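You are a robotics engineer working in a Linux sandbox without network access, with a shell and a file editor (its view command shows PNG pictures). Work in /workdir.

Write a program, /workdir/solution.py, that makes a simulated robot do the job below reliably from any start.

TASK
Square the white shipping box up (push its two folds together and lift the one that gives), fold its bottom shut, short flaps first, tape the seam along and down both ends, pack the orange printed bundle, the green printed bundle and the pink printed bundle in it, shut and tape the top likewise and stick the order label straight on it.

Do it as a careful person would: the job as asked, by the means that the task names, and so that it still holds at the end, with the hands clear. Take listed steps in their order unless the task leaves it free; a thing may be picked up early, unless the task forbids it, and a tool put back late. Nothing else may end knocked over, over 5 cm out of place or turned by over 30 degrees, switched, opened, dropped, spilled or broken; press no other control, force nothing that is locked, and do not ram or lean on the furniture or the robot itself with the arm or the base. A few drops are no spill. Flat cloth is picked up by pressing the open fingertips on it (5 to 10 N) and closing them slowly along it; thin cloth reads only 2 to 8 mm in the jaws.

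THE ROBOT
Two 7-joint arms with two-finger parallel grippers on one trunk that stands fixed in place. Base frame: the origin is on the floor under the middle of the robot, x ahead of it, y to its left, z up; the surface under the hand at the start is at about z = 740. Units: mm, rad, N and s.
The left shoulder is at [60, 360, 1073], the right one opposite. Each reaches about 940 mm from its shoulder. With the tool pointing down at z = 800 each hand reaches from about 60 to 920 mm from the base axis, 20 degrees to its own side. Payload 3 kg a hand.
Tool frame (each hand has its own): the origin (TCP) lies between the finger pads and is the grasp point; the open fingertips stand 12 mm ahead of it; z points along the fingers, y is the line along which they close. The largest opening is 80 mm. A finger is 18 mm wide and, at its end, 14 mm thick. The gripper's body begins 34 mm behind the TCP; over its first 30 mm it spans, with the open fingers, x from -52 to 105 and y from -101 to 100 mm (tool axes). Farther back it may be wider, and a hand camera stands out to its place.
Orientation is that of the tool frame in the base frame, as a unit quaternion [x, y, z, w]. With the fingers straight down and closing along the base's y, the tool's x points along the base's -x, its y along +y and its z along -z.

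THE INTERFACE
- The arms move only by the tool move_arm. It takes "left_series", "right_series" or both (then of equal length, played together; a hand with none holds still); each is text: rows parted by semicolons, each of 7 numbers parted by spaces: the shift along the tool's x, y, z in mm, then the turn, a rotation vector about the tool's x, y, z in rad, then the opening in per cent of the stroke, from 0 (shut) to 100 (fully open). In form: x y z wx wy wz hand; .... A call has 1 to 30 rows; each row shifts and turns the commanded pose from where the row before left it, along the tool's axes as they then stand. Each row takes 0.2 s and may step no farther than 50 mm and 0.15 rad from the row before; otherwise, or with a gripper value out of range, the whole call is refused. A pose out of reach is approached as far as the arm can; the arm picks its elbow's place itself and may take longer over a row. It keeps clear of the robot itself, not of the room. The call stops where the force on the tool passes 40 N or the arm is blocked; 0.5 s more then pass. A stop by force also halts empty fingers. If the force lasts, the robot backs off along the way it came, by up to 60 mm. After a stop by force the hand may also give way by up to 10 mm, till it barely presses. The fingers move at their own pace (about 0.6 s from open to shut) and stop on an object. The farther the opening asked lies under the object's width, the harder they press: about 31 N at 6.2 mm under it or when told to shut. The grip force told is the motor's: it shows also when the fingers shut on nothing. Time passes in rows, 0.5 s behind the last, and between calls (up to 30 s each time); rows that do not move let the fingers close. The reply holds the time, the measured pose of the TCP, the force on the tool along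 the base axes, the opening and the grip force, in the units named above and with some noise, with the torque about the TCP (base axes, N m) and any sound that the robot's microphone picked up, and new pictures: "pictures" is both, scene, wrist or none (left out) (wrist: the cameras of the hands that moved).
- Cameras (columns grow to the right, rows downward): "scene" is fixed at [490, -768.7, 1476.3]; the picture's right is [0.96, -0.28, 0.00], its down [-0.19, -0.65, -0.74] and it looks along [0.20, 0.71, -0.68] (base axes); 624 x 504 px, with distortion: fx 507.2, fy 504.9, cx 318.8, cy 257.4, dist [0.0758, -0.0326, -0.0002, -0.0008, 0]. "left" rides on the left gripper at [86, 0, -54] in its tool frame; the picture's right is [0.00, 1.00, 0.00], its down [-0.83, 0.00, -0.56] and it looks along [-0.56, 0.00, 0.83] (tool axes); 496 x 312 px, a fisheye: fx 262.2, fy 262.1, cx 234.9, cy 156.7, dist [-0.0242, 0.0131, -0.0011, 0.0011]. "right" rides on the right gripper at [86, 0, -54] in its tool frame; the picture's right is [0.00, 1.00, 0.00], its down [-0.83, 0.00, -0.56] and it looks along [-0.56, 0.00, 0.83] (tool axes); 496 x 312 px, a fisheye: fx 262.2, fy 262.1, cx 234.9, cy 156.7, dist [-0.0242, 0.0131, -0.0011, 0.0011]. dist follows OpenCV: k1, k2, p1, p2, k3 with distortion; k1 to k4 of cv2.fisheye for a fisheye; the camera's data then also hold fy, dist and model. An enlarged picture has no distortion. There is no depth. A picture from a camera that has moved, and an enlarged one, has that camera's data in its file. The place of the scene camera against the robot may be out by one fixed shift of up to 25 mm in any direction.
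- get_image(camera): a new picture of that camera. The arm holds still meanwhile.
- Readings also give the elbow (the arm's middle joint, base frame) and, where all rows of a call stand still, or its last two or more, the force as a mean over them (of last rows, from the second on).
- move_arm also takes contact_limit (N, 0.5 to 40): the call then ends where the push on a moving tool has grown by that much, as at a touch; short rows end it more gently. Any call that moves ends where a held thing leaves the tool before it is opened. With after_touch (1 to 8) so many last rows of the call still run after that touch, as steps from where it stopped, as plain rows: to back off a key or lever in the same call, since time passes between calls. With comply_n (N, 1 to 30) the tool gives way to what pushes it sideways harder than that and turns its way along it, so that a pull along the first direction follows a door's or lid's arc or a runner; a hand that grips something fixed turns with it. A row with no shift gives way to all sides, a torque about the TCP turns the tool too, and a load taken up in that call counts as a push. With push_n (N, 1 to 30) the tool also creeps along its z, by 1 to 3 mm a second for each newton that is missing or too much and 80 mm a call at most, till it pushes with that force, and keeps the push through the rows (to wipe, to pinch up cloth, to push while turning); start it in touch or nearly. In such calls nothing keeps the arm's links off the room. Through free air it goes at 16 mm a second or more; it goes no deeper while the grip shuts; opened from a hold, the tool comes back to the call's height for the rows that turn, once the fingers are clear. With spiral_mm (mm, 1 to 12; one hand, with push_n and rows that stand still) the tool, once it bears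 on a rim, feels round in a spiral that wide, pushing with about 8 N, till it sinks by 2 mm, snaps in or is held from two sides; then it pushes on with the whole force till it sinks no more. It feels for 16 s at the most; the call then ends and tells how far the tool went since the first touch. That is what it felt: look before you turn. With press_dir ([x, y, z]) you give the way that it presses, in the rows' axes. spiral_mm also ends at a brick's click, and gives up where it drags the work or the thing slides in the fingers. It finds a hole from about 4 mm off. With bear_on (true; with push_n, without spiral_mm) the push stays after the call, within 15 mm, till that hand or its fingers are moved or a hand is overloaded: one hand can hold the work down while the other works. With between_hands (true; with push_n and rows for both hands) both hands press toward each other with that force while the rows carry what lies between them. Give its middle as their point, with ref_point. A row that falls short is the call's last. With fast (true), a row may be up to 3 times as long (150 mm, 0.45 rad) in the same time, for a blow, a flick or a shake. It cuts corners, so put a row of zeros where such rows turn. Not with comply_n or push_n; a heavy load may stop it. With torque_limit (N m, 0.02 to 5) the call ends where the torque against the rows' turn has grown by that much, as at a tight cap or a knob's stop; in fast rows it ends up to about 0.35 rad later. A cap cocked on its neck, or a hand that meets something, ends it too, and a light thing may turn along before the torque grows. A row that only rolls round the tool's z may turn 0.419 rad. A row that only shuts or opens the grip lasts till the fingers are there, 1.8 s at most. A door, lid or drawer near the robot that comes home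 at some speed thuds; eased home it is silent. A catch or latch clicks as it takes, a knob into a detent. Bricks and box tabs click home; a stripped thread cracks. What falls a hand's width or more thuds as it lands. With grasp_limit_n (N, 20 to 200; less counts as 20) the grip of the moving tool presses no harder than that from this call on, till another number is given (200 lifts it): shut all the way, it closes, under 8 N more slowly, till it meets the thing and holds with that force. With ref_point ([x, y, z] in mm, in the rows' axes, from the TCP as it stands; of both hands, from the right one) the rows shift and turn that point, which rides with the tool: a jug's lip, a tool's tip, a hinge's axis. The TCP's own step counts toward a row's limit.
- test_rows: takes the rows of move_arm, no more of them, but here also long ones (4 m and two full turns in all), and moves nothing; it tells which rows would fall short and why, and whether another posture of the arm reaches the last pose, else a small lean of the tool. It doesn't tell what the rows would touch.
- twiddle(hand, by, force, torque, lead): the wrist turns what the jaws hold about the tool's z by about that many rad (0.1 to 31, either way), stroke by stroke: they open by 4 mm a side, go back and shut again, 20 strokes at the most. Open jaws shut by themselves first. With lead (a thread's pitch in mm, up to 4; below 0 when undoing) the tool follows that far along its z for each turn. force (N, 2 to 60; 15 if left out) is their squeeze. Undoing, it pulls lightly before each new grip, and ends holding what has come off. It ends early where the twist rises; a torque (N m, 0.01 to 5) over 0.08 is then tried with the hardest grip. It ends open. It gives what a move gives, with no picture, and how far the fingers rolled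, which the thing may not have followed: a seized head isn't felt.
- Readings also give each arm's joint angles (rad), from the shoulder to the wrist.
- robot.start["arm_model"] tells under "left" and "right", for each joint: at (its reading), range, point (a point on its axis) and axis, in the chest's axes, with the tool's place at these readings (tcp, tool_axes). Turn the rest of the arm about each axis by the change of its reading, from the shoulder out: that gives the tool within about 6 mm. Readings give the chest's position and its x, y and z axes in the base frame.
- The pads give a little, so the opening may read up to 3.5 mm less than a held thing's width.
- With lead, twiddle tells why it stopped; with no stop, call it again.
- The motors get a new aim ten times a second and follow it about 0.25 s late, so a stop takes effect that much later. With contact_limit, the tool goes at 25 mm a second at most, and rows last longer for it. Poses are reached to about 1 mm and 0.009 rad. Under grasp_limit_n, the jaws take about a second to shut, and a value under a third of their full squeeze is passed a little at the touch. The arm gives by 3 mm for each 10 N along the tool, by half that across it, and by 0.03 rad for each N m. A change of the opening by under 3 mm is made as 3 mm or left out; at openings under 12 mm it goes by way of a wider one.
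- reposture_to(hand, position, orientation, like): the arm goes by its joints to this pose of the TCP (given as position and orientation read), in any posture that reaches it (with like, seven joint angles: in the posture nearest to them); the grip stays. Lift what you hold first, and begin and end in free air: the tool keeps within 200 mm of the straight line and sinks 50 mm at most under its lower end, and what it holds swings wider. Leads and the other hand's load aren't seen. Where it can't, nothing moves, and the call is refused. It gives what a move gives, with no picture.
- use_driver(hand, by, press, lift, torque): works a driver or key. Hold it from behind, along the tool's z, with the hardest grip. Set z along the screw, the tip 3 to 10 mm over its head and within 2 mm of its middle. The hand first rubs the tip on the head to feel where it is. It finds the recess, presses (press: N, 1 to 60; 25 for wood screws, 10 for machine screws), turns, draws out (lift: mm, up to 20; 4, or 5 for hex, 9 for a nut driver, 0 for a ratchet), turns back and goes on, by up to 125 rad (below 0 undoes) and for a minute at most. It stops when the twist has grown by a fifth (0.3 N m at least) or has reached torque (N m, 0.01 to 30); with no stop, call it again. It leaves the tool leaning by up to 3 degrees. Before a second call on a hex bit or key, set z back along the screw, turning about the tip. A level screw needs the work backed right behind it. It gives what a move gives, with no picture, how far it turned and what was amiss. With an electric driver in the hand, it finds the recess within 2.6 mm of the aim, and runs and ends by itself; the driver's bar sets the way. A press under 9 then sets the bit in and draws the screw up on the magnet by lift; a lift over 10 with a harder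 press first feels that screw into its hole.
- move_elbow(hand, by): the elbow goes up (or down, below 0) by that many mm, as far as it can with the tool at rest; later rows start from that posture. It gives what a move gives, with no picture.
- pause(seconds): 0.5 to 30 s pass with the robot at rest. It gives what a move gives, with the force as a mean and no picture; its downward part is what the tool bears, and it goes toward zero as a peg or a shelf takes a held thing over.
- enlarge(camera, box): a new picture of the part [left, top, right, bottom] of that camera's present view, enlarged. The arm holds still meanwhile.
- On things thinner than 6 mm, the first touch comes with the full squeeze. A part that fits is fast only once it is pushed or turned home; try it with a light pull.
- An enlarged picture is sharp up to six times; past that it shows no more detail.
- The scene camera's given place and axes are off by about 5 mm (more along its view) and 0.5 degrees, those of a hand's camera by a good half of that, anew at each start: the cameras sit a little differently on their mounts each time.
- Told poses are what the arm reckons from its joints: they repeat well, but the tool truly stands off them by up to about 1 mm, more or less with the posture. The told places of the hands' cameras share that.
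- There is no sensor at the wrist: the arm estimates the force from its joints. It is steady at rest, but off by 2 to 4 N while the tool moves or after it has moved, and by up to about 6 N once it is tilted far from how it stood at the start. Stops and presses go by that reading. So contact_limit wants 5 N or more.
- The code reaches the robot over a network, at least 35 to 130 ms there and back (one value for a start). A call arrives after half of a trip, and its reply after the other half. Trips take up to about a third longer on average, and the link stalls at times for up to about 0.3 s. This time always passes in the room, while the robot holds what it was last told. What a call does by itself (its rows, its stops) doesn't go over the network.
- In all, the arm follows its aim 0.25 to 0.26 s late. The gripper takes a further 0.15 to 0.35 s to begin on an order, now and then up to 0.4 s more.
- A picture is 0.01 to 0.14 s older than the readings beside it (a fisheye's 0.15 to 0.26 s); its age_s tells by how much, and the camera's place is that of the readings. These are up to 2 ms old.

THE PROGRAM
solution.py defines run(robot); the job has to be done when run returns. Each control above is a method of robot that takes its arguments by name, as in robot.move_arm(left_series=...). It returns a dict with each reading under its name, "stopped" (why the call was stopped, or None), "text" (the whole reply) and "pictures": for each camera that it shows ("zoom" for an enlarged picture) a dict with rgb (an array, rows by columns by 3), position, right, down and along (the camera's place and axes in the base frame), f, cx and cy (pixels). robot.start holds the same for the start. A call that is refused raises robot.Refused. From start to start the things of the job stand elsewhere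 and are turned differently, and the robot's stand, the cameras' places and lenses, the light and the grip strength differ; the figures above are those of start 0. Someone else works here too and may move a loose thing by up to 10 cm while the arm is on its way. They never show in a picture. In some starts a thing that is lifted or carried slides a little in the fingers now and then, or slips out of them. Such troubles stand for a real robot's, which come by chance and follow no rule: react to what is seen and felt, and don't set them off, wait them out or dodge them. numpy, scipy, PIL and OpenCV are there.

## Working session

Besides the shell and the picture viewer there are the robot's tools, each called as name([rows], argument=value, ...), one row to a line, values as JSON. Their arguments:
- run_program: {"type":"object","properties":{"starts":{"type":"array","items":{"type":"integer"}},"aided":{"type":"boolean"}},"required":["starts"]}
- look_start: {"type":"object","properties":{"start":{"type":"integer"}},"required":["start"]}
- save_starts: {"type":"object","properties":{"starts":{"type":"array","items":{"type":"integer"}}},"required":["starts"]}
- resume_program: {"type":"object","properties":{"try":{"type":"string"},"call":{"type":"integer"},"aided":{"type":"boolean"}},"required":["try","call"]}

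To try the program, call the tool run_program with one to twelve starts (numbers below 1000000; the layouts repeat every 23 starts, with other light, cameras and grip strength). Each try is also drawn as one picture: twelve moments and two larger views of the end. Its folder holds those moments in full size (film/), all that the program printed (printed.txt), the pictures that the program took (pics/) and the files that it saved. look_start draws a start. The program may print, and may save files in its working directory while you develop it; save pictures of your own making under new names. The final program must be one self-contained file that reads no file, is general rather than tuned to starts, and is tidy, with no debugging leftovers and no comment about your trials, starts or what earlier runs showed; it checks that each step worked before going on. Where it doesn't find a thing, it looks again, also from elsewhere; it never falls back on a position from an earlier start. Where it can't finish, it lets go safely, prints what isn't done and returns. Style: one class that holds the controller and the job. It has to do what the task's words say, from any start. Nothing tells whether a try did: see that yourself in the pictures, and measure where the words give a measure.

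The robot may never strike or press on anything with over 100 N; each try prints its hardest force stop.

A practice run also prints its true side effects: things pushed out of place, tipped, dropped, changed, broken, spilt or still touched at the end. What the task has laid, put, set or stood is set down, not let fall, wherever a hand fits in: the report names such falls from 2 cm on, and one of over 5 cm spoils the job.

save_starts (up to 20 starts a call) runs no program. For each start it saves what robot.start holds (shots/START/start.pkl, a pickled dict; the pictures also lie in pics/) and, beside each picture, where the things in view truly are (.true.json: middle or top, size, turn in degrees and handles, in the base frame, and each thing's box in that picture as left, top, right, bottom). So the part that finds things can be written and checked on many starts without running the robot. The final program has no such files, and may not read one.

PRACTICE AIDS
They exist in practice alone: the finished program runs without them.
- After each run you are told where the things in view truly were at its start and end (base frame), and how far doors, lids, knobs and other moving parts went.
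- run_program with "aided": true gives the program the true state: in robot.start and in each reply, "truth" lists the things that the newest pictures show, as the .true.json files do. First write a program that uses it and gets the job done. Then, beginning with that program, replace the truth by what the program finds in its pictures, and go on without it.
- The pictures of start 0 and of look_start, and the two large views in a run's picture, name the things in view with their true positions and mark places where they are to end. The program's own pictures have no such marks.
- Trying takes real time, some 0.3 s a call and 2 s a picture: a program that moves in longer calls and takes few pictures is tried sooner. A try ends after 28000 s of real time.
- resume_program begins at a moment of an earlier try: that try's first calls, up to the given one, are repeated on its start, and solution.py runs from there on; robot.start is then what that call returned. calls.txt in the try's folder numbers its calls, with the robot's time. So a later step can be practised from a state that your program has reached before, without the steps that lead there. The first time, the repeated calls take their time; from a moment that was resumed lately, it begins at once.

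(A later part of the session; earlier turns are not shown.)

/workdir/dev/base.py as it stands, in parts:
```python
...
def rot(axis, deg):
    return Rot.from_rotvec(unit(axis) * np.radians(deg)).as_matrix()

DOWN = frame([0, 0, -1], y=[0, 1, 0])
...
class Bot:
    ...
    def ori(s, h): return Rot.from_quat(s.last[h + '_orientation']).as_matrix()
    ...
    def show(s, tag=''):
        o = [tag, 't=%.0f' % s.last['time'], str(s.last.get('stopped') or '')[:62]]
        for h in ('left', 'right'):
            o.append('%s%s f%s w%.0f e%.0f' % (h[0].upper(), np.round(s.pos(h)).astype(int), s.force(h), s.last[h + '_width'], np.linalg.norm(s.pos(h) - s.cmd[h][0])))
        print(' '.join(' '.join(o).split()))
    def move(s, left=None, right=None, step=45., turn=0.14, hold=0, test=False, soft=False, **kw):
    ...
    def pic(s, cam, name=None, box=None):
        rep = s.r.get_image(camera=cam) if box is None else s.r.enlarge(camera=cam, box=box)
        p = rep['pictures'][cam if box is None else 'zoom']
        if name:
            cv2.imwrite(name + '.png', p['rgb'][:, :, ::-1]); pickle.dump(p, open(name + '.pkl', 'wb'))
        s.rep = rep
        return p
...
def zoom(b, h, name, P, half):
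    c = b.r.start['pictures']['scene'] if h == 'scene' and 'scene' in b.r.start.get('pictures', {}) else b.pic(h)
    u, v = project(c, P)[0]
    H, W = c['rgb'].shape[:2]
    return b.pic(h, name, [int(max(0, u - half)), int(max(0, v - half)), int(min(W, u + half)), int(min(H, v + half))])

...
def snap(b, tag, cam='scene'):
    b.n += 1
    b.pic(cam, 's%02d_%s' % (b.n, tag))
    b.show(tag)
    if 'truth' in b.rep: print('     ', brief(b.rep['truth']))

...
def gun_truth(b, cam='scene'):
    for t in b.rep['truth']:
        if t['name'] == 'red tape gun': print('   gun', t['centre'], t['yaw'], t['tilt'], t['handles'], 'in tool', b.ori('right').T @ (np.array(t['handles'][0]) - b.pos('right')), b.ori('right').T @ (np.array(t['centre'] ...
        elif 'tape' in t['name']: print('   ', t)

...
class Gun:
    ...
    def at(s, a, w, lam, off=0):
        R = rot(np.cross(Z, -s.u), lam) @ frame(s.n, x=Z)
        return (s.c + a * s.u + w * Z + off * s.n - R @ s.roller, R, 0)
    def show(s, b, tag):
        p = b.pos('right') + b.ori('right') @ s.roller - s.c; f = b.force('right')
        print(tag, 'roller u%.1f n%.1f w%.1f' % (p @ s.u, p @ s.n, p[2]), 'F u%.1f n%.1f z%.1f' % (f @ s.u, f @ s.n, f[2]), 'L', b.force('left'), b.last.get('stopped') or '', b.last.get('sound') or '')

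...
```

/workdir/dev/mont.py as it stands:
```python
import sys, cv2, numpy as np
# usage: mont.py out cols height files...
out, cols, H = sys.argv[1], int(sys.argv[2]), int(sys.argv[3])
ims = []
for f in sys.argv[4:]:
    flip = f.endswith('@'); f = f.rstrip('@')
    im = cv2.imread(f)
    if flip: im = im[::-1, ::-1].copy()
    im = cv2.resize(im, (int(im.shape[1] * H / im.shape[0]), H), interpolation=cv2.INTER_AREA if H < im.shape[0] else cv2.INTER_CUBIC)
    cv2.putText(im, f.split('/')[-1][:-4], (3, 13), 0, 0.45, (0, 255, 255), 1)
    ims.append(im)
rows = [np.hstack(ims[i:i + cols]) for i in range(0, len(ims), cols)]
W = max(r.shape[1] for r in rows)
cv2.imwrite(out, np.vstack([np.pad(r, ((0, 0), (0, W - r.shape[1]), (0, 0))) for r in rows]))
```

View /tmp/m.png

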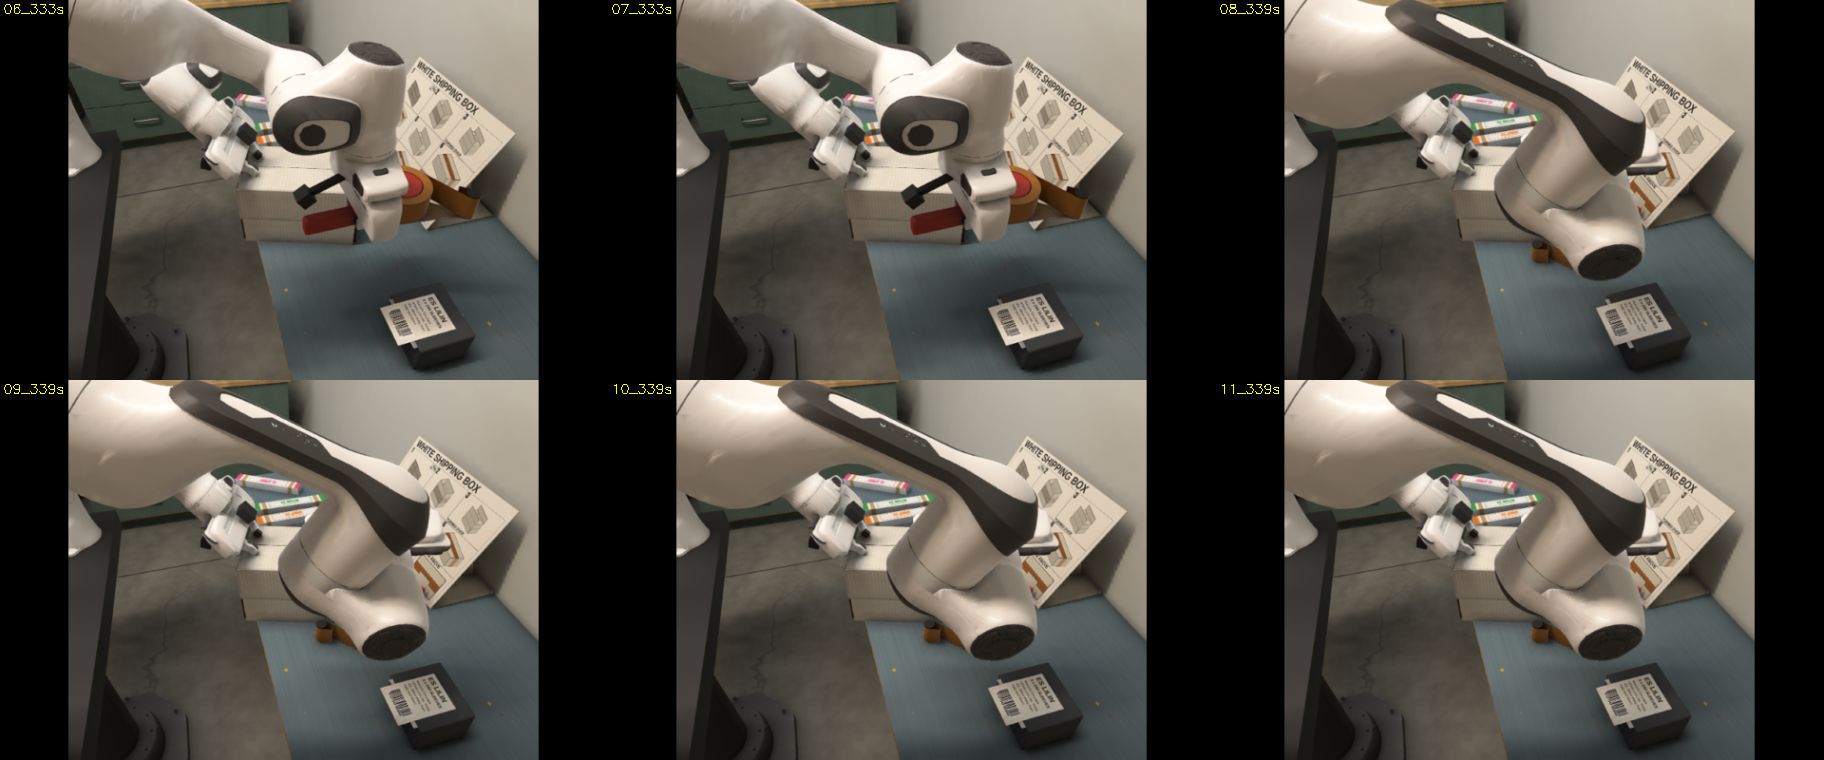

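```bash
cd /workdir; ls; cat dev/base.py
```

```text
dev
pics
runs
shots
solution.py
start0
import numpy as np, cv2, json, pickle
from scipy.spatial.transform import Rotation as Rot, Slerp
np.set_printoptions(precision=1, suppress=True, linewidth=200)

def unit(v):
    v = np.asarray(v, float)
    return v / np.linalg.norm(v)

def frame(z, y=None, x=None):
    z = unit(z)
    if y is not None:
        y = unit(np.asarray(y, float) - z * np.dot(y, z))
        return np.column_stack([np.cross(y, z), y, z])
    x = unit(np.asarray(x, float) - z * np.dot(x, z))
    return np.column_stack([x, np.cross(z, x), z])

def rot(axis, deg):
    return Rot.from_rotvec(unit(axis) * np.radians(deg)).as_matrix()

DOWN = frame([0, 0, -1], y=[0, 1, 0])

class Fail(Exception): pass

class Bot:
    def __init__(s, robot):
        s.r = robot
        s.last = robot.start
        s.grip = {h: 0. if robot.start[h + '_gripper_force'] > 1 else float(np.clip(robot.start[h + '_width'] / 0.8, 0, 100)) for h in ('left', 'right')}
        s.cmd = {h: (s.pos(h), s.ori(h)) for h in ('left', 'right')}
        s.n = 0
    def pos(s, h): return np.array(s.last[h + '_position'], float)
    def ori(s, h): return Rot.from_quat(s.last[h + '_orientation']).as_matrix()
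    def force(s, h): return np.array(s.last[h + '_contact_force'], float)
    def take(s, rep):
        s.last = {**s.last, **rep}
        return rep
    def sync(s, *hands):
        for h in hands or ('left', 'right'): s.cmd[h] = (s.pos(h), s.ori(h))
    def show(s, tag=''):
        o = [tag, 't=%.0f' % s.last['time'], str(s.last.get('stopped') or '')[:62]]
        for h in ('left', 'right'):
            o.append('%s%s f%s w%.0f e%.0f' % (h[0].upper(), np.round(s.pos(h)).astype(int), s.force(h), s.last[h + '_width'], np.linalg.norm(s.pos(h) - s.cmd[h][0])))
        print(' '.join(' '.join(o).split()))
    def move(s, left=None, right=None, step=45., turn=0.14, hold=0, test=False, soft=False, **kw):
        ways = {h: w for h, w in (('left', left), ('right', right)) if w is not None}
        ways = {h: [w] if isinstance(w, tuple) else list(w) for h, w in ways.items()}
        n = max(len(w) for w in ways.values())
        cur = {h: s.cmd[h] for h in ways}
        poses = {h: [] for h in ways}
        for i in range(n):
            seg = {}
            for h, w in ways.items():
                p, R, g = (tuple(w[min(i, len(w) - 1)]) + (None, None))[:3]
                p = cur[h][0] if p is None else np.asarray(p, float)
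                R = cur[h][1] if R is None else R
                if g is not None: s.grip[h] = g
                seg[h] = (p, R, Rot.from_matrix(cur[h][1].T @ R).as_rotvec())
            k = max(1, *[int(np.ceil(max(np.linalg.norm(seg[h][0] - cur[h][0]) / step, np.linalg.norm(seg[h][2]) / turn))) for h in ways])
            for h in ways:
                for j in range(1, k + 1):
                    poses[h].append((cur[h][0] + (seg[h][0] - cur[h][0]) * j / k, cur[h][1] @ Rot.from_rotvec(seg[h][2] * j / k).as_matrix(), s.grip[h]))
                cur[h] = seg[h][:2]
        for h in ways: poses[h] += [poses[h][-1]] * hold
        total = len(next(iter(poses.values())))
        for a in range(0, total, 30):
            args = {}
            for h in ways:
                p0, R0 = s.cmd[h]
                rows = []
                for p, R, g in poses[h][a:a + 30]:
                    d = R0.T @ (p - p0); w = Rot.from_matrix(R0.T @ R).as_rotvec()
                    rows.append('%.3f %.3f %.3f %.6f %.6f %.6f %.1f' % (*d, *w, g))
                    p0, R0 = p, R
                s.cmd[h] = (p0, R0)
                args[h + '_series'] = '; '.join(rows)
            if test: print('   test:', s.r.test_rows(**args)['text'][:500])
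            rep = s.take(s.r.move_arm(**args, **kw))
            short = [t for t in rep['text'].split('\n') if 'out of reach' in t or 'fall' in t]
            for k in rep:
                if 'sound' in k or 'heard' in k: print('   sound:', k, rep[k])
            if rep['stopped'] or short:
                s.sync(*ways)
                if not ('contact_limit' in kw and not short and 'changed' in rep['stopped']) and not soft:
                    s.show('FAIL'); raise Fail(str(rep['stopped']) + ' '.join(short))
                break
        return rep
    def repost(s, h, p, R, like=None):
        kw = {} if like is None else dict(like=list(map(float, like)))
        rep = s.take(s.r.reposture_to(hand=h, position=list(map(float, p)), orientation=list(map(float, Rot.from_matrix(R).as_quat())), **kw))
        s.sync(h)
        return rep
    def pic(s, cam, name=None, box=None):
        rep = s.r.get_image(camera=cam) if box is None else s.r.enlarge(camera=cam, box=box)
        p = rep['pictures'][cam if box is None else 'zoom']
        if name:
            cv2.imwrite(name + '.png', p['rgb'][:, :, ::-1]); pickle.dump(p, open(name + '.pkl', 'wb'))
        s.rep = rep
        return p
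    def look(s, h, target, dist, along, right=(0, 1, 0)):
        along = unit(along); right = unit(np.asarray(right, float) - along * np.dot(right, along)); down = np.cross(along, right)
        C = np.column_stack([right, down, along]); Ct = np.column_stack([[0, 1, 0], unit([-0.826, 0, -0.563]), unit([-0.563, 0, 0.826])])
        R = C @ Ct.T
        return np.asarray(target, float) - along * dist - R @ np.array([86., 0, -54]), R

def project(c, P):
    P = np.atleast_2d(np.asarray(P, float)) - c['position']
    x, y, z = P @ c['right'], P @ c['down'], P @ c['along']
    m = c.get('model'); k = c.get('dist')
    if m == 'fisheye':
        r = np.hypot(x, y) + 1e-12; t = np.arctan2(r, z)
        d = t * (1 + k[0] * t**2 + k[1] * t**4 + k[2] * t**6 + k[3] * t**8) / r
        u, v = x * d, y * d
    else:
        u, v = x / z, y / z
        if m:
            r2 = u * u + v * v; g = 1 + k[0] * r2 + k[1] * r2**2 + k[4] * r2**3
            u, v = u * g + 2 * k[2] * u * v + k[3] * (r2 + 2 * u * u), v * g + k[2] * (r2 + 2 * v * v) + 2 * k[3] * u * v
    return np.column_stack([c['f'] * u + c['cx'], c.get('fy', c['f']) * v + c['cy']])

def zoom(b, h, name, P, half):
    c = b.r.start['pictures']['scene'] if h == 'scene' and 'scene' in b.r.start.get('pictures', {}) else b.pic(h)
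    u, v = project(c, P)[0]
    H, W = c['rgb'].shape[:2]
    return b.pic(h, name, [int(max(0, u - half)), int(max(0, v - half)), int(min(W, u + half)), int(min(H, v + half))])

def brief(truth):
    o = []
    for t in truth:
        n = t['name']
        if n == 'white shipping box': o.insert(0, 'BOX%s y%.0f t%.0f' % ([int(v) for v in t['centre']], t['yaw'], t['tilt']))
        elif 'now' in t: o.append(''.join(w[0] for w in n.split()[3:]).replace('bw', 'Bw') + '=%.0f' % t['now'])
    return ' '.join(sorted(o))

def snap(b, tag, cam='scene'):
    b.n += 1
    b.pic(cam, 's%02d_%s' % (b.n, tag))
    b.show(tag)
    if 'truth' in b.rep: print('     ', brief(b.rep['truth']))

def rays(c, uv):
    uv = np.atleast_2d(np.asarray(uv, float))
    K = np.array([[c['f'], 0, c['cx']], [0, c.get('fy', c['f']), c['cy']], [0, 0, 1]])
    m = c.get('model')
    if m == 'fisheye': n = cv2.fisheye.undistortPoints(uv[:, None], K, np.asarray(c['dist'], float))[:, 0]
    else: n = cv2.undistortPoints(uv[:, None], K, np.asarray(c['dist'], float) if m else None)[:, 0]
    d = n[:, :1] * c['right'] + n[:, 1:] * c['down'] + c['along']
    return d / np.linalg.norm(d, axis=1, keepdims=True)

def on_plane(c, uv, z):
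    d = rays(c, uv)
    return c['position'] + d * ((z - c['position'][2]) / d[:, 2:])

def triangulate(obs):
    A = np.zeros((3, 3)); v = np.zeros(3)
    for c, uv in obs:
        d = rays(c, uv)[0]; M = np.eye(3) - np.outer(d, d); A += M; v += M @ c['position']
    return np.linalg.solve(A, v)

def ortho(c, origin, ex, ey, nx, ny):
    g = np.asarray(origin, float) + np.arange(nx)[None, :, None] * np.asarray(ex, float) + np.arange(ny)[:, None, None] * np.asarray(ey, float)
    uv = project(c, g.reshape(-1, 3)).reshape(ny, nx, 2).astype(np.float32)
    return cv2.remap(c['rgb'], uv[..., 0], uv[..., 1], cv2.INTER_LINEAR)

def gun_truth(b, cam='scene'):
    for t in b.rep['truth']:
        if t['name'] == 'red tape gun': print('   gun', t['centre'], t['yaw'], t['tilt'], t['handles'], 'in tool', b.ori('right').T @ (np.array(t['handles'][0]) - b.pos('right')), b.ori('right').T @ (np.array(t['centre']) - b.pos('right')))
        elif 'tape' in t['name']: print('   ', t)

def part(b, name):
    for cam in ('scene', 'left', 'right'):
        if cam != 'scene' or not hasattr(b, 'rep'): b.pic(cam)
        for t in b.rep['truth']:
            if t['name'] == ('white shipping box ' + name).strip(): return t

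class Arm:
    def __init__(s, start, h):
        m = start['arm_model'][h]
        s.h = h; s.q0 = np.array(m['at']); s.lo, s.hi = np.array(m['range']).T
        s.pt = np.array(m['point']) + [0, 0, 1073.1]; s.ax = np.array([unit(a) for a in m['axis']])
        s.tcp = np.array(m['tcp']) + [0, 0, 1073.1]; s.R0 = Rot.from_matrix(np.array(m['tool_axes']).T).as_matrix()
        s.K = np.array([[[0, -a[2], a[1]], [a[2], 0, -a[0]], [-a[1], a[0], 0]] for a in s.ax]); s.K2 = s.K @ s.K
    def fk(s, q):
        """q: (n,7) -> p (n,3), R (n,3,3), joint points (n,7,3), axes (n,7,3)"""
        d = np.atleast_2d(q) - s.q0; n = len(d)
        R = np.tile(np.eye(3), (n, 1, 1)); t = np.zeros((n, 3)); P = []; A = []
        for i in range(7):
            P.append(R @ s.pt[i] + t); A.append(R @ s.ax[i])
            E = np.eye(3) + np.sin(d[:, i])[:, None, None] * s.K[i] + (1 - np.cos(d[:, i]))[:, None, None] * s.K2[i]
            R = R @ E; t = P[-1] - R @ s.pt[i]
        return R @ s.tcp + t, R @ s.R0, np.stack(P, 1), np.stack(A, 1)
    def margin(s, q): return np.minimum(q - s.lo, s.hi - q).min(-1)
    def ik(s, p, R, q, iters=40, center=0.):
        q = np.atleast_2d(q).astype(float).copy()
        for it in range(iters):
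            fp, fR, P, A = s.fk(q)
            e = np.hstack([(p - fp) / 400, Rot.from_matrix(R @ fR.transpose(0, 2, 1)).as_rotvec()])
            J = np.concatenate([np.cross(A, fp[:, None] - P) / 400, A], 2).transpose(0, 2, 1)
            Ji = J.transpose(0, 2, 1) @ np.linalg.inv(J @ J.transpose(0, 2, 1) + 1e-3 * np.eye(6))
            dq = (Ji @ e[..., None])[..., 0]
            if center and it < iters - 4:
                g = center * (np.exp(-(q - s.lo) / 0.25) - np.exp(-(s.hi - q) / 0.25))
                dq += g - (Ji @ (J @ g[..., None]))[..., 0]
            dq *= np.minimum(1, 0.4 / (np.abs(dq).max(1, keepdims=True) + 1e-9))
            q = np.clip(q + dq, s.lo, s.hi)
        fp, fR, P, A = s.fk(q)
        err = np.linalg.norm(p - fp, axis=1) + 200 * np.linalg.norm(Rot.from_matrix(R @ fR.transpose(0, 2, 1)).as_rotvec(), axis=1)
        return q, err
    def follow(s, path, n=150, seed=0, q=None):
        """postures that carry the tool along the path: list of (margin, qs), best first"""
        rng = np.random.default_rng(seed)
        q = rng.uniform(s.lo, s.hi, (n, 7)) if q is None else np.atleast_2d(q)
        q, err = s.ik(path[0][0], path[0][1], q, 50, 0.3)
        q = q[err < 2]; qs = [q]; ok = np.ones(len(q), bool)
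        if not len(q): return []
        for w in path[1:]:
            q2, err = s.ik(w[0], w[1], q, 10, 0.1)
            ok &= (err < 2) & (np.abs(q2 - q).max(1) < 0.8); q = q2; qs.append(q)
        qs = np.stack(qs, 1)[ok]
        out = []
        for Q in sorted(qs, key=lambda Q: -s.margin(Q).min()):
            if all(np.abs(Q[0] - o[1][0]).max() > 1.0 for o in out): out.append((s.margin(Q).min(), Q))
        return out
    def report(s, path, **k):
        res = s.follow(path, **k)
        if not res: print('   none')
        for m, Q in res[:5]:
            P = s.fk(Q)[2]
            print('   m=%.2f q0=%s q1=%s elbow=%s minz(elbow,wrist)=%.0f %.0f' % (m, np.array2string(Q[0], precision=2), np.array2string(Q[-1], precision=2), P[0, 3].round(), P[:, 3, 2].min(), P[:, 5, 2].min()))
        return res

def arms(b):
    if not hasattr(b, 'arm'):
        st = b.r.start if 'arm_model' in b.r.start else pickle.load(open('/workdir/shots/0/start.pkl', 'rb'))
        b.arm = {h: Arm(st, h) for h in ('left', 'right')}
    return b.arm

def enter(b, h, path, like=None):
    A = arms(b)[h]
    q = np.array(b.last[h + '_joint angles'])
    if like is None:
        res = A.follow(path)
        sg = 1 if h == 'left' else -1
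        def score(r):
            P = A.fk(r[1])[2]
            return min(r[0], 0.45) - 0.05 * np.abs(r[1][0] - q).sum() + min(0, (sg * P[:, 3, 1]).min() - 200) / 500 + min(0, P[:, 3, 2].min() - 1100) / 500
        like = max(res, key=score)[1][0]
    rep = b.repost(h, path[0][0], path[0][1], like)
    print('   enter', h, np.array2string(np.array(rep[h + '_joint angles']), precision=2), rep['stopped'] or '')

Z = np.array([0, 0, 1.])
def axes(g):
    g = np.radians(g); return np.array([np.cos(g), -np.sin(g), 0]), np.array([np.sin(g), np.cos(g), 0])
def boxpose(b):
    t = {t['name'].replace('white shipping box', '').strip(): t for t in b.rep['truth']}
    return t

class Gun:
    def __init__(s, c, g):
        s.c = np.array(c, float); s.u, s.n = axes(g); s.roller = np.array([-200, -33, 0.])
    def at(s, a, w, lam, off=0):
        R = rot(np.cross(Z, -s.u), lam) @ frame(s.n, x=Z)
        return (s.c + a * s.u + w * Z + off * s.n - R @ s.roller, R, 0)
    def show(s, b, tag):
        p = b.pos('right') + b.ori('right') @ s.roller - s.c; f = b.force('right')
        print(tag, 'roller u%.1f n%.1f w%.1f' % (p @ s.u, p @ s.n, p[2]), 'F u%.1f n%.1f z%.1f' % (f @ s.u, f @ s.n, f[2]), 'L', b.force('left'), b.last.get('stopped') or '', b.last.get('sound') or '')

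def run(robot):
    b = Bot(robot)
    try: job(b, robot)
    except Fail as e: print('FAILED', e); snap(b, 'failed')
```

```bash
cd /workdir; cat dev/e1.py; echo ------; diff <(cat dev/base.py) <(head -n $(wc -l < dev/base.py) runs/030_start0/solution.py) >/dev/null; sed -n '/^def job/,$p' runs/030_start0/solution.py; ls runs
```

```text
def job(b, robot):
    b.grip['left'] = 60
    G = Gun([654.5, -90, 913.7], 20)
    b.move(right=([640, -346, 1120],))
    p, R, _ = G.at(185, 5, 0)
    b.move(right=[([720, -280, 1130], R, 0), G.at(185, 5, 0), G.at(175, -55, 0)]); print(b.last['right_joint angles']); snap(b, 'start'); gun_truth(b)
    for a in (155, 152, 149, 146): b.move(right=G.at(a, -55, 0), step=3, hold=2); G.show(b, 'in%d' % a)
    snap(b, 'wall')
    b.move(right=G.at(146, -5, 0), step=5, hold=1); G.show(b, 'up'); snap(b, 'up')
    b.move(right=[G.at(138.5 + (8 + 2 * t / 90) * np.cos(np.radians(t)), -3 + (8 + 5 * t / 90) * np.sin(np.radians(t)), 0) for t in (15, 30, 45, 60, 75, 90)], step=3, hold=1); G.show(b, 'corner'); snap(b, 'corner')
    for a in (100, 50, 0):
        b.move(right=G.at(a, 10, 0), step=8, hold=1); G.show(b, 'top%d' % a)
    snap(b, 'top'); gun_truth(b)
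    zoom(b, 'scene', 'z1', G.c + 80 * G.u, 70)
    print(b.last['text'][-300:])
------
def job(b, robot):
    C, GA = (655, -90), 20
    u, n = axes(GA); c = np.array([654, -89.5, 912.])
    def g(sg, psi, r, t, gap=0, du=0):
        R = rot(np.cross(Z, sg * n), t) @ frame(-Z, x=sg * n); a = np.radians(psi)
        e = np.cos(a) * Z - np.sin(a) * sg * n; m = np.sin(a) * Z + np.cos(a) * sg * n
        return (c + sg * 81.7 * n + du * u + r * e + (1.7 + 9 * abs(R[:, 0] @ m) + gap) * m - 12 * R[:, 2], R, 0)
    def go(l, r, **k): b.move(left=[g(1, *q) for q in l], right=[g(-1, *q) for q in r], **k)
    s = [(0, 62, 15, 12), (0, 62, 15)]; go(s, s, step=6)
    for seg in ([5, 10, 15, 20], [25, 30, 35, 40, 45], [50, 55, 60, 65, 70], [75, 80, 85, 90, 93]):
        s = [(a, 62 - max(0, a - 45) * 0.28, 15 + a / 9, -a / 45) for a in seg]; go(s, s, step=6, hold=1); snap(b, 'p%d' % seg[-1])
    b.take(robot.pause(seconds=30))
    s = [(a, 48, 22) for a in (80, 70, 60, 50)] + [(10, 130, 15)]; go(s, s, step=10); snap(b, 'lrel')
    def hold(w, s=-105, t=40):
        R = rot(np.cross(Z, -u), t) @ frame(-Z, x=-u)
        return (c + s * u + (w + 1.7) * Z - R @ [9, 0, 12], R, 60)
    b.move(right=[([640, -300, 1050], b.ori('right'), 100), ([640, -347, 950], DOWN, 100)])
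    b.move(left=[hold(130, t=0), hold(80)]); print(b.last['left_joint angles'])
    b.move(left=[hold(-7)], step=6, hold=1); snap(b, 'hold')
    b.move(right=[([684, -346, 830], DOWN, 70), ([684, -346, 769],)], step=20); b.move(right=(None, None, 0), hold=4)
    b.move(right=[([684, -346, 1000],)], step=20); snap(b, 'lifted')
002_start0
003_start0
004_start0
005_start0
006_start0
007_start0
008_start0
009_start0
010_start0
011_start0
012_start0
013_start0
014_start0
015_start0
016_start0
017_start0
018_start0
019_start0
020_start0
021_start0
022_start0
023_start0
024_start0
025_start0
026_start0
027_start0
028_start0
029_start0
030_start0
031_start0
```

```bash
cd /workdir; sed -n '/^def job/,$p' runs/010_start0/solution.py; cat runs/010_start0/printed.txt | head -50; echo ----; cat runs/031_start0/printed.txt; cat runs/031_start0/calls.txt | tail -8; ls runs/010_start0 runs/031_start0 runs/007_start0 runs/008_start0 runs/009_start0
```

```text
t=4 L[704 170 772] f[-0.2 0.6 0.1] w40 e1 R[ 684 -345 799] f[ 0.9 -0.3 -1.2] w48 e1
t=5 L[703 170 772] f[0.3 0.7 0.7] w40 e0 R[ 685 -346 769] f[ 0.4 0.4 -0.3] w48 e1
grip t=7 L[703 170 772] f[0.2 0.8 0.8] w40 e0 R[ 684 -346 769] f[1.6 0.2 0. ] w22 e1
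lift t=11 L[704 169 768] f[-5.6 3.3 20.3] w40 e11 R[ 684 -346 830] f[ 1. -0.3 -4.6] w22 e1
      BOX[704, 70, 742] y-90 t0 Bw=178 bbf=0 fbf=0 ftf=-0 lbf=0 ltf=0 lw=2 rbf=-0
   gun [741.0, -326.0, 830.0] 2.0 0 [[648.0, -346.0, 829.0]] in tool [35.8  0.7  0.6] [-57.8  17.5  -0.4]
work t=22 L[704 169 768] f[-3.8 1.7 20.5] w40 e11 R[ 703 -223 976] f[-1.7 -1.1 -9.4] w22 e1
      BOX[704, 69, 742] y-90 t0 Bw=178 fbf=0 ftf=-0 lbf=0 ltf=0 lw=2 rbf=-0 rtf=-0 rw=2
   gun [704.0, -240.0, 918.0] -10.0 91 [[702.0, -223.0, 1011.0]] in tool [35.5 -0.3 -1. ] [-57.5  16.6   0.7]
z768 t=24 L[705 169 768] f[-3.9 1.7 20.6] w40 e11 R[ 703 -223 968] f[-2.3 -1.1 -8.5] w22 e0
z765 t=25 L[705 169 768] f[-3.7 1.6 20.6] w40 e11 R[ 703 -223 965] f[-2.5 -1.6 -9. ] w22 e1
z763 t=27 L[705 169 768] f[-3.5 1.5 20.4] w40 e11 R[ 704 -223 964] f[-2. -2. -4.1] w22 e1
z761 t=28 L[705 169 768] f[-3.3 1.6 20.3] w40 e11 R[ 704 -223 964] f[-2.2 -2.3 -1.2] w22 e3
y-185 t=28 L[705 169 768] f[-3.3 1.3 20.1] w40 e11 R[ 704 -218 964] f[-2.4 -2.9 -1.2] w22 e3
[0.22, -0.82, 0.1]
y-175 t=29 L[705 169 768] f[-3.2 1.4 20.2] w40 e11 R[ 704 -207 964] f[-2.4 -2. -1.1] w22 e3
[0.28, -0.8, 0.06]
y-150 t=31 L[705 169 768] f[-3.1 1.7 20.2] w40 e11 R[ 703 -182 964] f[-2.4 -2.8 -0.7] w22 e3
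[0.28, -0.8, -0.01]
y-100 t=34 L[705 169 768] f[-3. 1.5 20.1] w40 e11 R[ 703 -133 964] f[-2.2 -2.1 -0.7] w22 e3
[0.33, -0.74, 0.01]
y-60 t=36 L[705 169 768] f[-2.9 1.1 20.1] w40 e11 R[703 -93 964] f[-1.9 -3.6 -0.9] w22 e3
[0.29, -0.78, 0.25]
drawn t=36 L[705 169 768] f[-2.9 1.1 20.1] w40 e11 R[703 -93 964] f[-1.9 -3.6 -0.9] w22 e3
      BOX[704, 69, 742] y-90 t0 Bw=178 bbf=0 btf=0 fbf=0 ftf=-0 lbf=0 ltf=0 lw=2 rw=2
   gun [704.0, -110.0, 906.0] 7.0 91 [[702.0, -93.0, 1000.0]] in tool [35.9 -0.3 -0.9] [-58.1  16.9   0.8]
lean-20 t=39 L[705 169 768] f[-3. 1.4 20.2] w40 e11 R[ 703 -159 939] f[-1.6 -1.1 -6.3] w22 e2
[0.35, -0.57, 0.08]
lean-35 t=41 L[705 169 768] f[-2.9 1.4 20.2] w40 e11 R[ 703 -201 908] f[-1.8 -2.4 -5.9] w22 e2
[0.57, -0.68, 0.17]
lean-45 t=43 L[705 169 768] f[-1.7 1.1 19.6] w39 e11 R[ 706 -225 891] f[-5.6 -4.8 15.5] w22 e12
[0.63, -0.53, 0.15]
lean-50 t=44 L[705 169 768] f[-2.5 1.3 19.8] w40 e11 R[ 707 -236 878] f[-3. -7.4 16.7] w24 e14
[0.99, -0.76, 0.36]
lean-55 t=46 L[705 169 768] f[-2.3 1.4 19.5] w39 e11 R[ 707 -245 863] f[-3.9 -7.6 20.8] w27 e15
[1.28, -0.5, 0.34]
lean-60 t=48 L[705 169 768] f[-2.4 1.5 19.5] w39 e11 R[ 708 -254 846] f[-3. -9.4 18.2] w29 e15
[1.42, -0.52, 0.18]
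cut t=48 L[705 169 768] f[-2.4 1.5 19.5] w39 e11 R[ 708 -254 846] f[-3. -9.4 18.2] w29 e15
      BOX[704, 69, 742] y-90 t0 Bw=178 fbf=0 ftf=0 lbf=0 ltf=0 lw=2 rbf=0 rtf=0 rw=2
   gun [705.0, -203.0, 821.0] 93.0 90 [[710.0, -293.0, 852.0]] in tool [37.1 13.   2.1] [-56.9  -1.4  -4.2]
up t=49 L[705 169 768] f[-2.8 1.6 20. ] w40 e11 R[ 706 -242 849] f[-0.5 -6.4 5.8] w29 e8
up t=51 L[705 169 768] f[-2.8 1.6 20. ] w40 e11 R[ 704 -240 866] f[-0.9 -1.3 0.8] w24 e5
up t=54 L[705 169 768] f[-3. 1.8 20.3] w40 e11 R[ 704 -240 902] f[ -1.3 -1.6 -10.8] w22 e1
up t=54 L[705 169 768] f[-3. 1.8 20.3] w40 e11 R[ 704 -240 902] f[ -1.3 -1.6 -10.8] w22 e1
      BOX[704, 69, 742] y-90 t0 Bw=178 fbf=0 ftf=0 lbf=0 ltf=0 lw=2 rbf=0 rtf=0 rw=2
   gun [703.0, -203.0, 860.0] 90.0 90 [[703.0, -275.0, 922.0]] in tool [40.6  0.3 -0.4] [-52.8  18.   -0.6]
----
   sound: heard thud
FAIL t=339 stopped in row 17 (right hand): the held thing left the tool; L[554 -54 932] f[-0.7 2.9 4.8] w48 e4 R[ 717 -284 1130] f[-2.2 -1.2 -4.5] w0 e0
FAILED stopped in row 17 (right hand): the held thing left the tool; the commanded pose is now the measured one
failed t=339 stopped in row 17 (right hand): the held thing left the tool; L[554 -54 932] f[-0.7 2.9 4.8] w48 e4 R[ 717 -284 1130] f[-2.2 -1.2 -4.5] w0 e0
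      BOX[627, -165, 866] y-19 t90 Bw=91 bbf=87 btf=1 fbf=87 ftf=1 lbf=95 ltf=0 lw=89
97 324.8 s get_image
98 327.5 s move_arm
99 329.5 s move_arm
100 333.2 s move_arm
101 333.2 s get_image
102 334.4 s move_arm
103 338.7 s move_arm
104 338.8 s get_image
runs/007_start0:
calls.txt
film
film.png
pics
printed.txt
s01_down.pkl
s01_down.png
s02_push.pkl
s02_push.png
s03_lift.pkl
s03_lift.png
s04_lift.pkl
s04_lift.png
s05_lift.pkl
s05_lift.png
s06_lift.pkl
s06_lift.png
s07_lift.pkl
s07_lift.png
s08_lift.pkl
s08_lift.png
s09_more.pkl
s09_more.png
s10_more.pkl
s10_more.png
s11_more.pkl
s11_more.png
s12_more.pkl
s12_more.png
solution.py
zA3.pkl
zA3.png
zC3.pkl
zC3.png

runs/008_start0:
calls.txt
film
film.png
pics
printed.txt
s01_ease.pkl
s01_ease.png
s02_th30.pkl
s02_th30.png
s03_th40.pkl
s03_th40.png
s04_off8.pkl
s04_off8.png
s05_off16.pkl
s05_off16.png
s06_off46.pkl
s06_off46.png
s07_later.pkl
s07_later.png
solution.py

runs/009_start0:
calls.txt
film
film.png
pics
printed.txt
s01_lift.pkl
s01_lift.png
s02_work.pkl
s02_work.png
solution.py

runs/010_start0:
calls.txt
film
film.png
pics
printed.txt
s01_lift.pkl
s01_lift.png
s02_work.pkl
s02_work.png
s03_drawn.pkl
s03_drawn.png
s04_cut.pkl
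s04_cut.png
s05_up.pkl
s05_up.png
solution.py
z1.pkl
z1.png
z2.pkl
z2.png

runs/031_start0:
calls.txt
film
film.png
pics
printed.txt
s01_failed.pkl
s01_failed.png
solution.py
```

```bash
cd /workdir; grep -n "def run" -A40 runs/010_start0/solution.py | tail -42; python dev/mont.py /tmp/m.png 2 500 runs/010_start0/s02_work.png runs/010_start0/z1.png runs/010_start0/z2.png runs/031_start0/s01_failed.png
```

```text
163:def run(robot):
164-    b = Bot(robot)
165-    Rg = rot([0, 0, 1], 2)
166-    H = np.array([649, -347, 769.]); G = H + Rg @ [35, 0, 0]
167-    R = Rg @ DOWN
168-    RL = frame([0.3, 0, -1], x=[0, 1, 0])
169-    b.move(right=[(G + [0, 0, 100], R, 60), (G + [0, 0, 30],)], left=[([703, 170, 850], RL, 50), ([703, 170, 772],)]); b.show()
170-    b.move(right=(G,), step=5, contact_limit=8); b.show()
171-    b.move(right=(G, R, 0), hold=5); b.show('grip')
172-    b.move(left=([703, 170, 757],), step=5)
173-    b.move(right=(G + [0, 0, 60],), step=10, hold=2); snap(b, 'lift'); gun_truth(b)
174-    b.move(right=([600, -250, 1000],), step=30)
175-    way = [(None, rot([0, 0, 1], a) @ R) for a in (45, 90)]
176-    Rw = frame([1, 0, 0], x=[0, 0, 1])
177-    r = np.array([-200, -33, 0.])
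178-    def at(y, z, lean):
179-        Q = rot([1, 0, 0], -lean) @ Rw
180-        return (np.array([703, y, z]) - Q @ r, Q)
181-    b.move(right=way + [([640, -200, 1030], frame([0.7, 0, -0.7], x=[0.7, 0, 0.7])), at(-190, 800, 0), at(-190, 775, 0)], hold=2); snap(b, 'work'); gun_truth(b)
182-    for z in [768, 765, 763, 761]:
183-        b.move(right=at(-190, z, 0), step=2, hold=2); b.show('z%d' % z)
184-    for y in [-185, -175, -150, -100, -60]:
185-        b.move(right=at(y, 761, 0), step=5); b.show('y%d' % y); print(b.last['right_ft_torque'])
186-    snap(b, 'drawn'); gun_truth(b)
187-    zoom(b, 'scene', 'z1', [703, -120, 760], 70)
188-    for lean in [-20, -35, -45, -50, -55, -60]:
189-        b.move(right=at(-60, 761, lean), step=10, turn=0.04, hold=2); b.show('lean%d' % lean); print(b.last['right_ft_torque'])
190-    snap(b, 'cut'); gun_truth(b)
191-    for z in [770, 790, 830]:
192-        b.move(right=at(-50, z, -60), step=5, hold=2); b.show('up')
193-    snap(b, 'up'); gun_truth(b)
194-    zoom(b, 'scene', 'z2', [703, -120, 760], 70)
```

View /tmp/m.png

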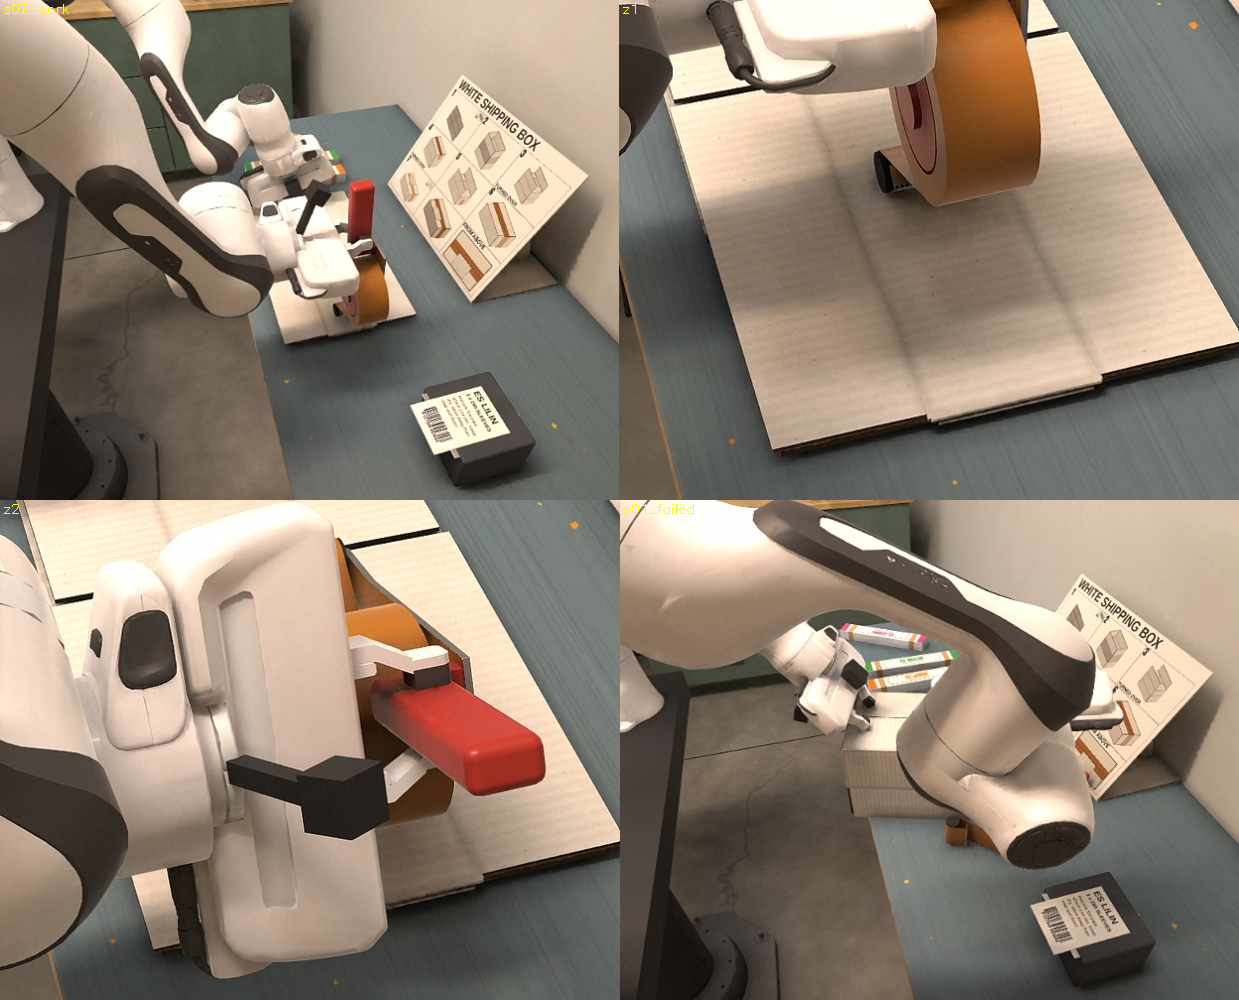

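```bash
cd /workdir; cat > dev/e1.py <<'EOF'
def job(b, robot):
    b.grip['left'] = 60
    G = Gun([654.5, -90, 913.7], 20)
    b.pic('scene'); gun_truth(b)
    b.move(right=([700, -300, 1130],), step=30); b.pic('right'); gun_truth(b)
    for a in (-55, -110):
        b.move(right=(None, rot(Z, a) @ DOWN), turn=0.1); b.pic('right'); gun_truth(b)
    for a in (45, 90):
        b.move(right=([760, -230, 1160], rot(Z, -110) @ DOWN @ rot([0, 1, 0], -a)), turn=0.1); b.pic('right'); gun_truth(b)
    print(b.ori('right'), G.at(185, 5, 0)[1])
    b.move(right=[G.at(185, 25, 0), G.at(175, -55, 0)], step=25); print(b.last['right_joint angles']); snap(b, 'start'); gun_truth(b)
    for a in (155, 152, 149, 146): b.move(right=G.at(a, -55, 0), step=3, hold=2); G.show(b, 'in%d' % a)
    snap(b, 'wall')
    b.move(right=G.at(146, -5, 0), step=5, hold=1); G.show(b, 'up'); snap(b, 'up')
    b.move(right=[G.at(138.5 + (8 + 2 * t / 90) * np.cos(np.radians(t)), -3 + (8 + 5 * t / 90) * np.sin(np.radians(t)), 0) for t in (15, 30, 45, 60, 75, 90)], step=3, hold=1); G.show(b, 'corner'); snap(b, 'corner')
    for a in (100, 50, 0):
        b.move(right=G.at(a, 10, 0), step=8, hold=1); G.show(b, 'top%d' % a)
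    snap(b, 'top'); gun_truth(b)
    zoom(b, 'scene', 'z1', G.c + 80 * G.u, 70)
    print(b.last['text'][-300:])
EOF
python - <<'EOF'
exec(open('/workdir/dev/base.py').read())
print(np.round(rot(Z, -110) @ DOWN @ rot([0, 1, 0], -90),2)*10); print(Gun([654.5, -90, 913.7], 20).at(185,5,0)[1]*10)
print(np.round(rot(Z, -110) @ DOWN @ rot([0, 1, 0], 90),2)*10)
EOF
```

```text
[[  0.    9.4  -3.4]
 [  0.   -3.4  -9.4]
 [-10.    0.   -0. ]]
[[ 0.   9.4  3.4]
 [ 0.  -3.4  9.4]
 [10.   0.   0. ]]
[[ 0.   9.4  3.4]
 [ 0.  -3.4  9.4]
 [10.   0.  -0. ]]
```

```bash
cd /workdir; sed -i 's/rot(\[0, 1, 0\], -a))/rot([0, 1, 0], a))/' dev/e1.py; cat dev/base.py dev/e1.py > solution.py
```

```text
(no output)
```

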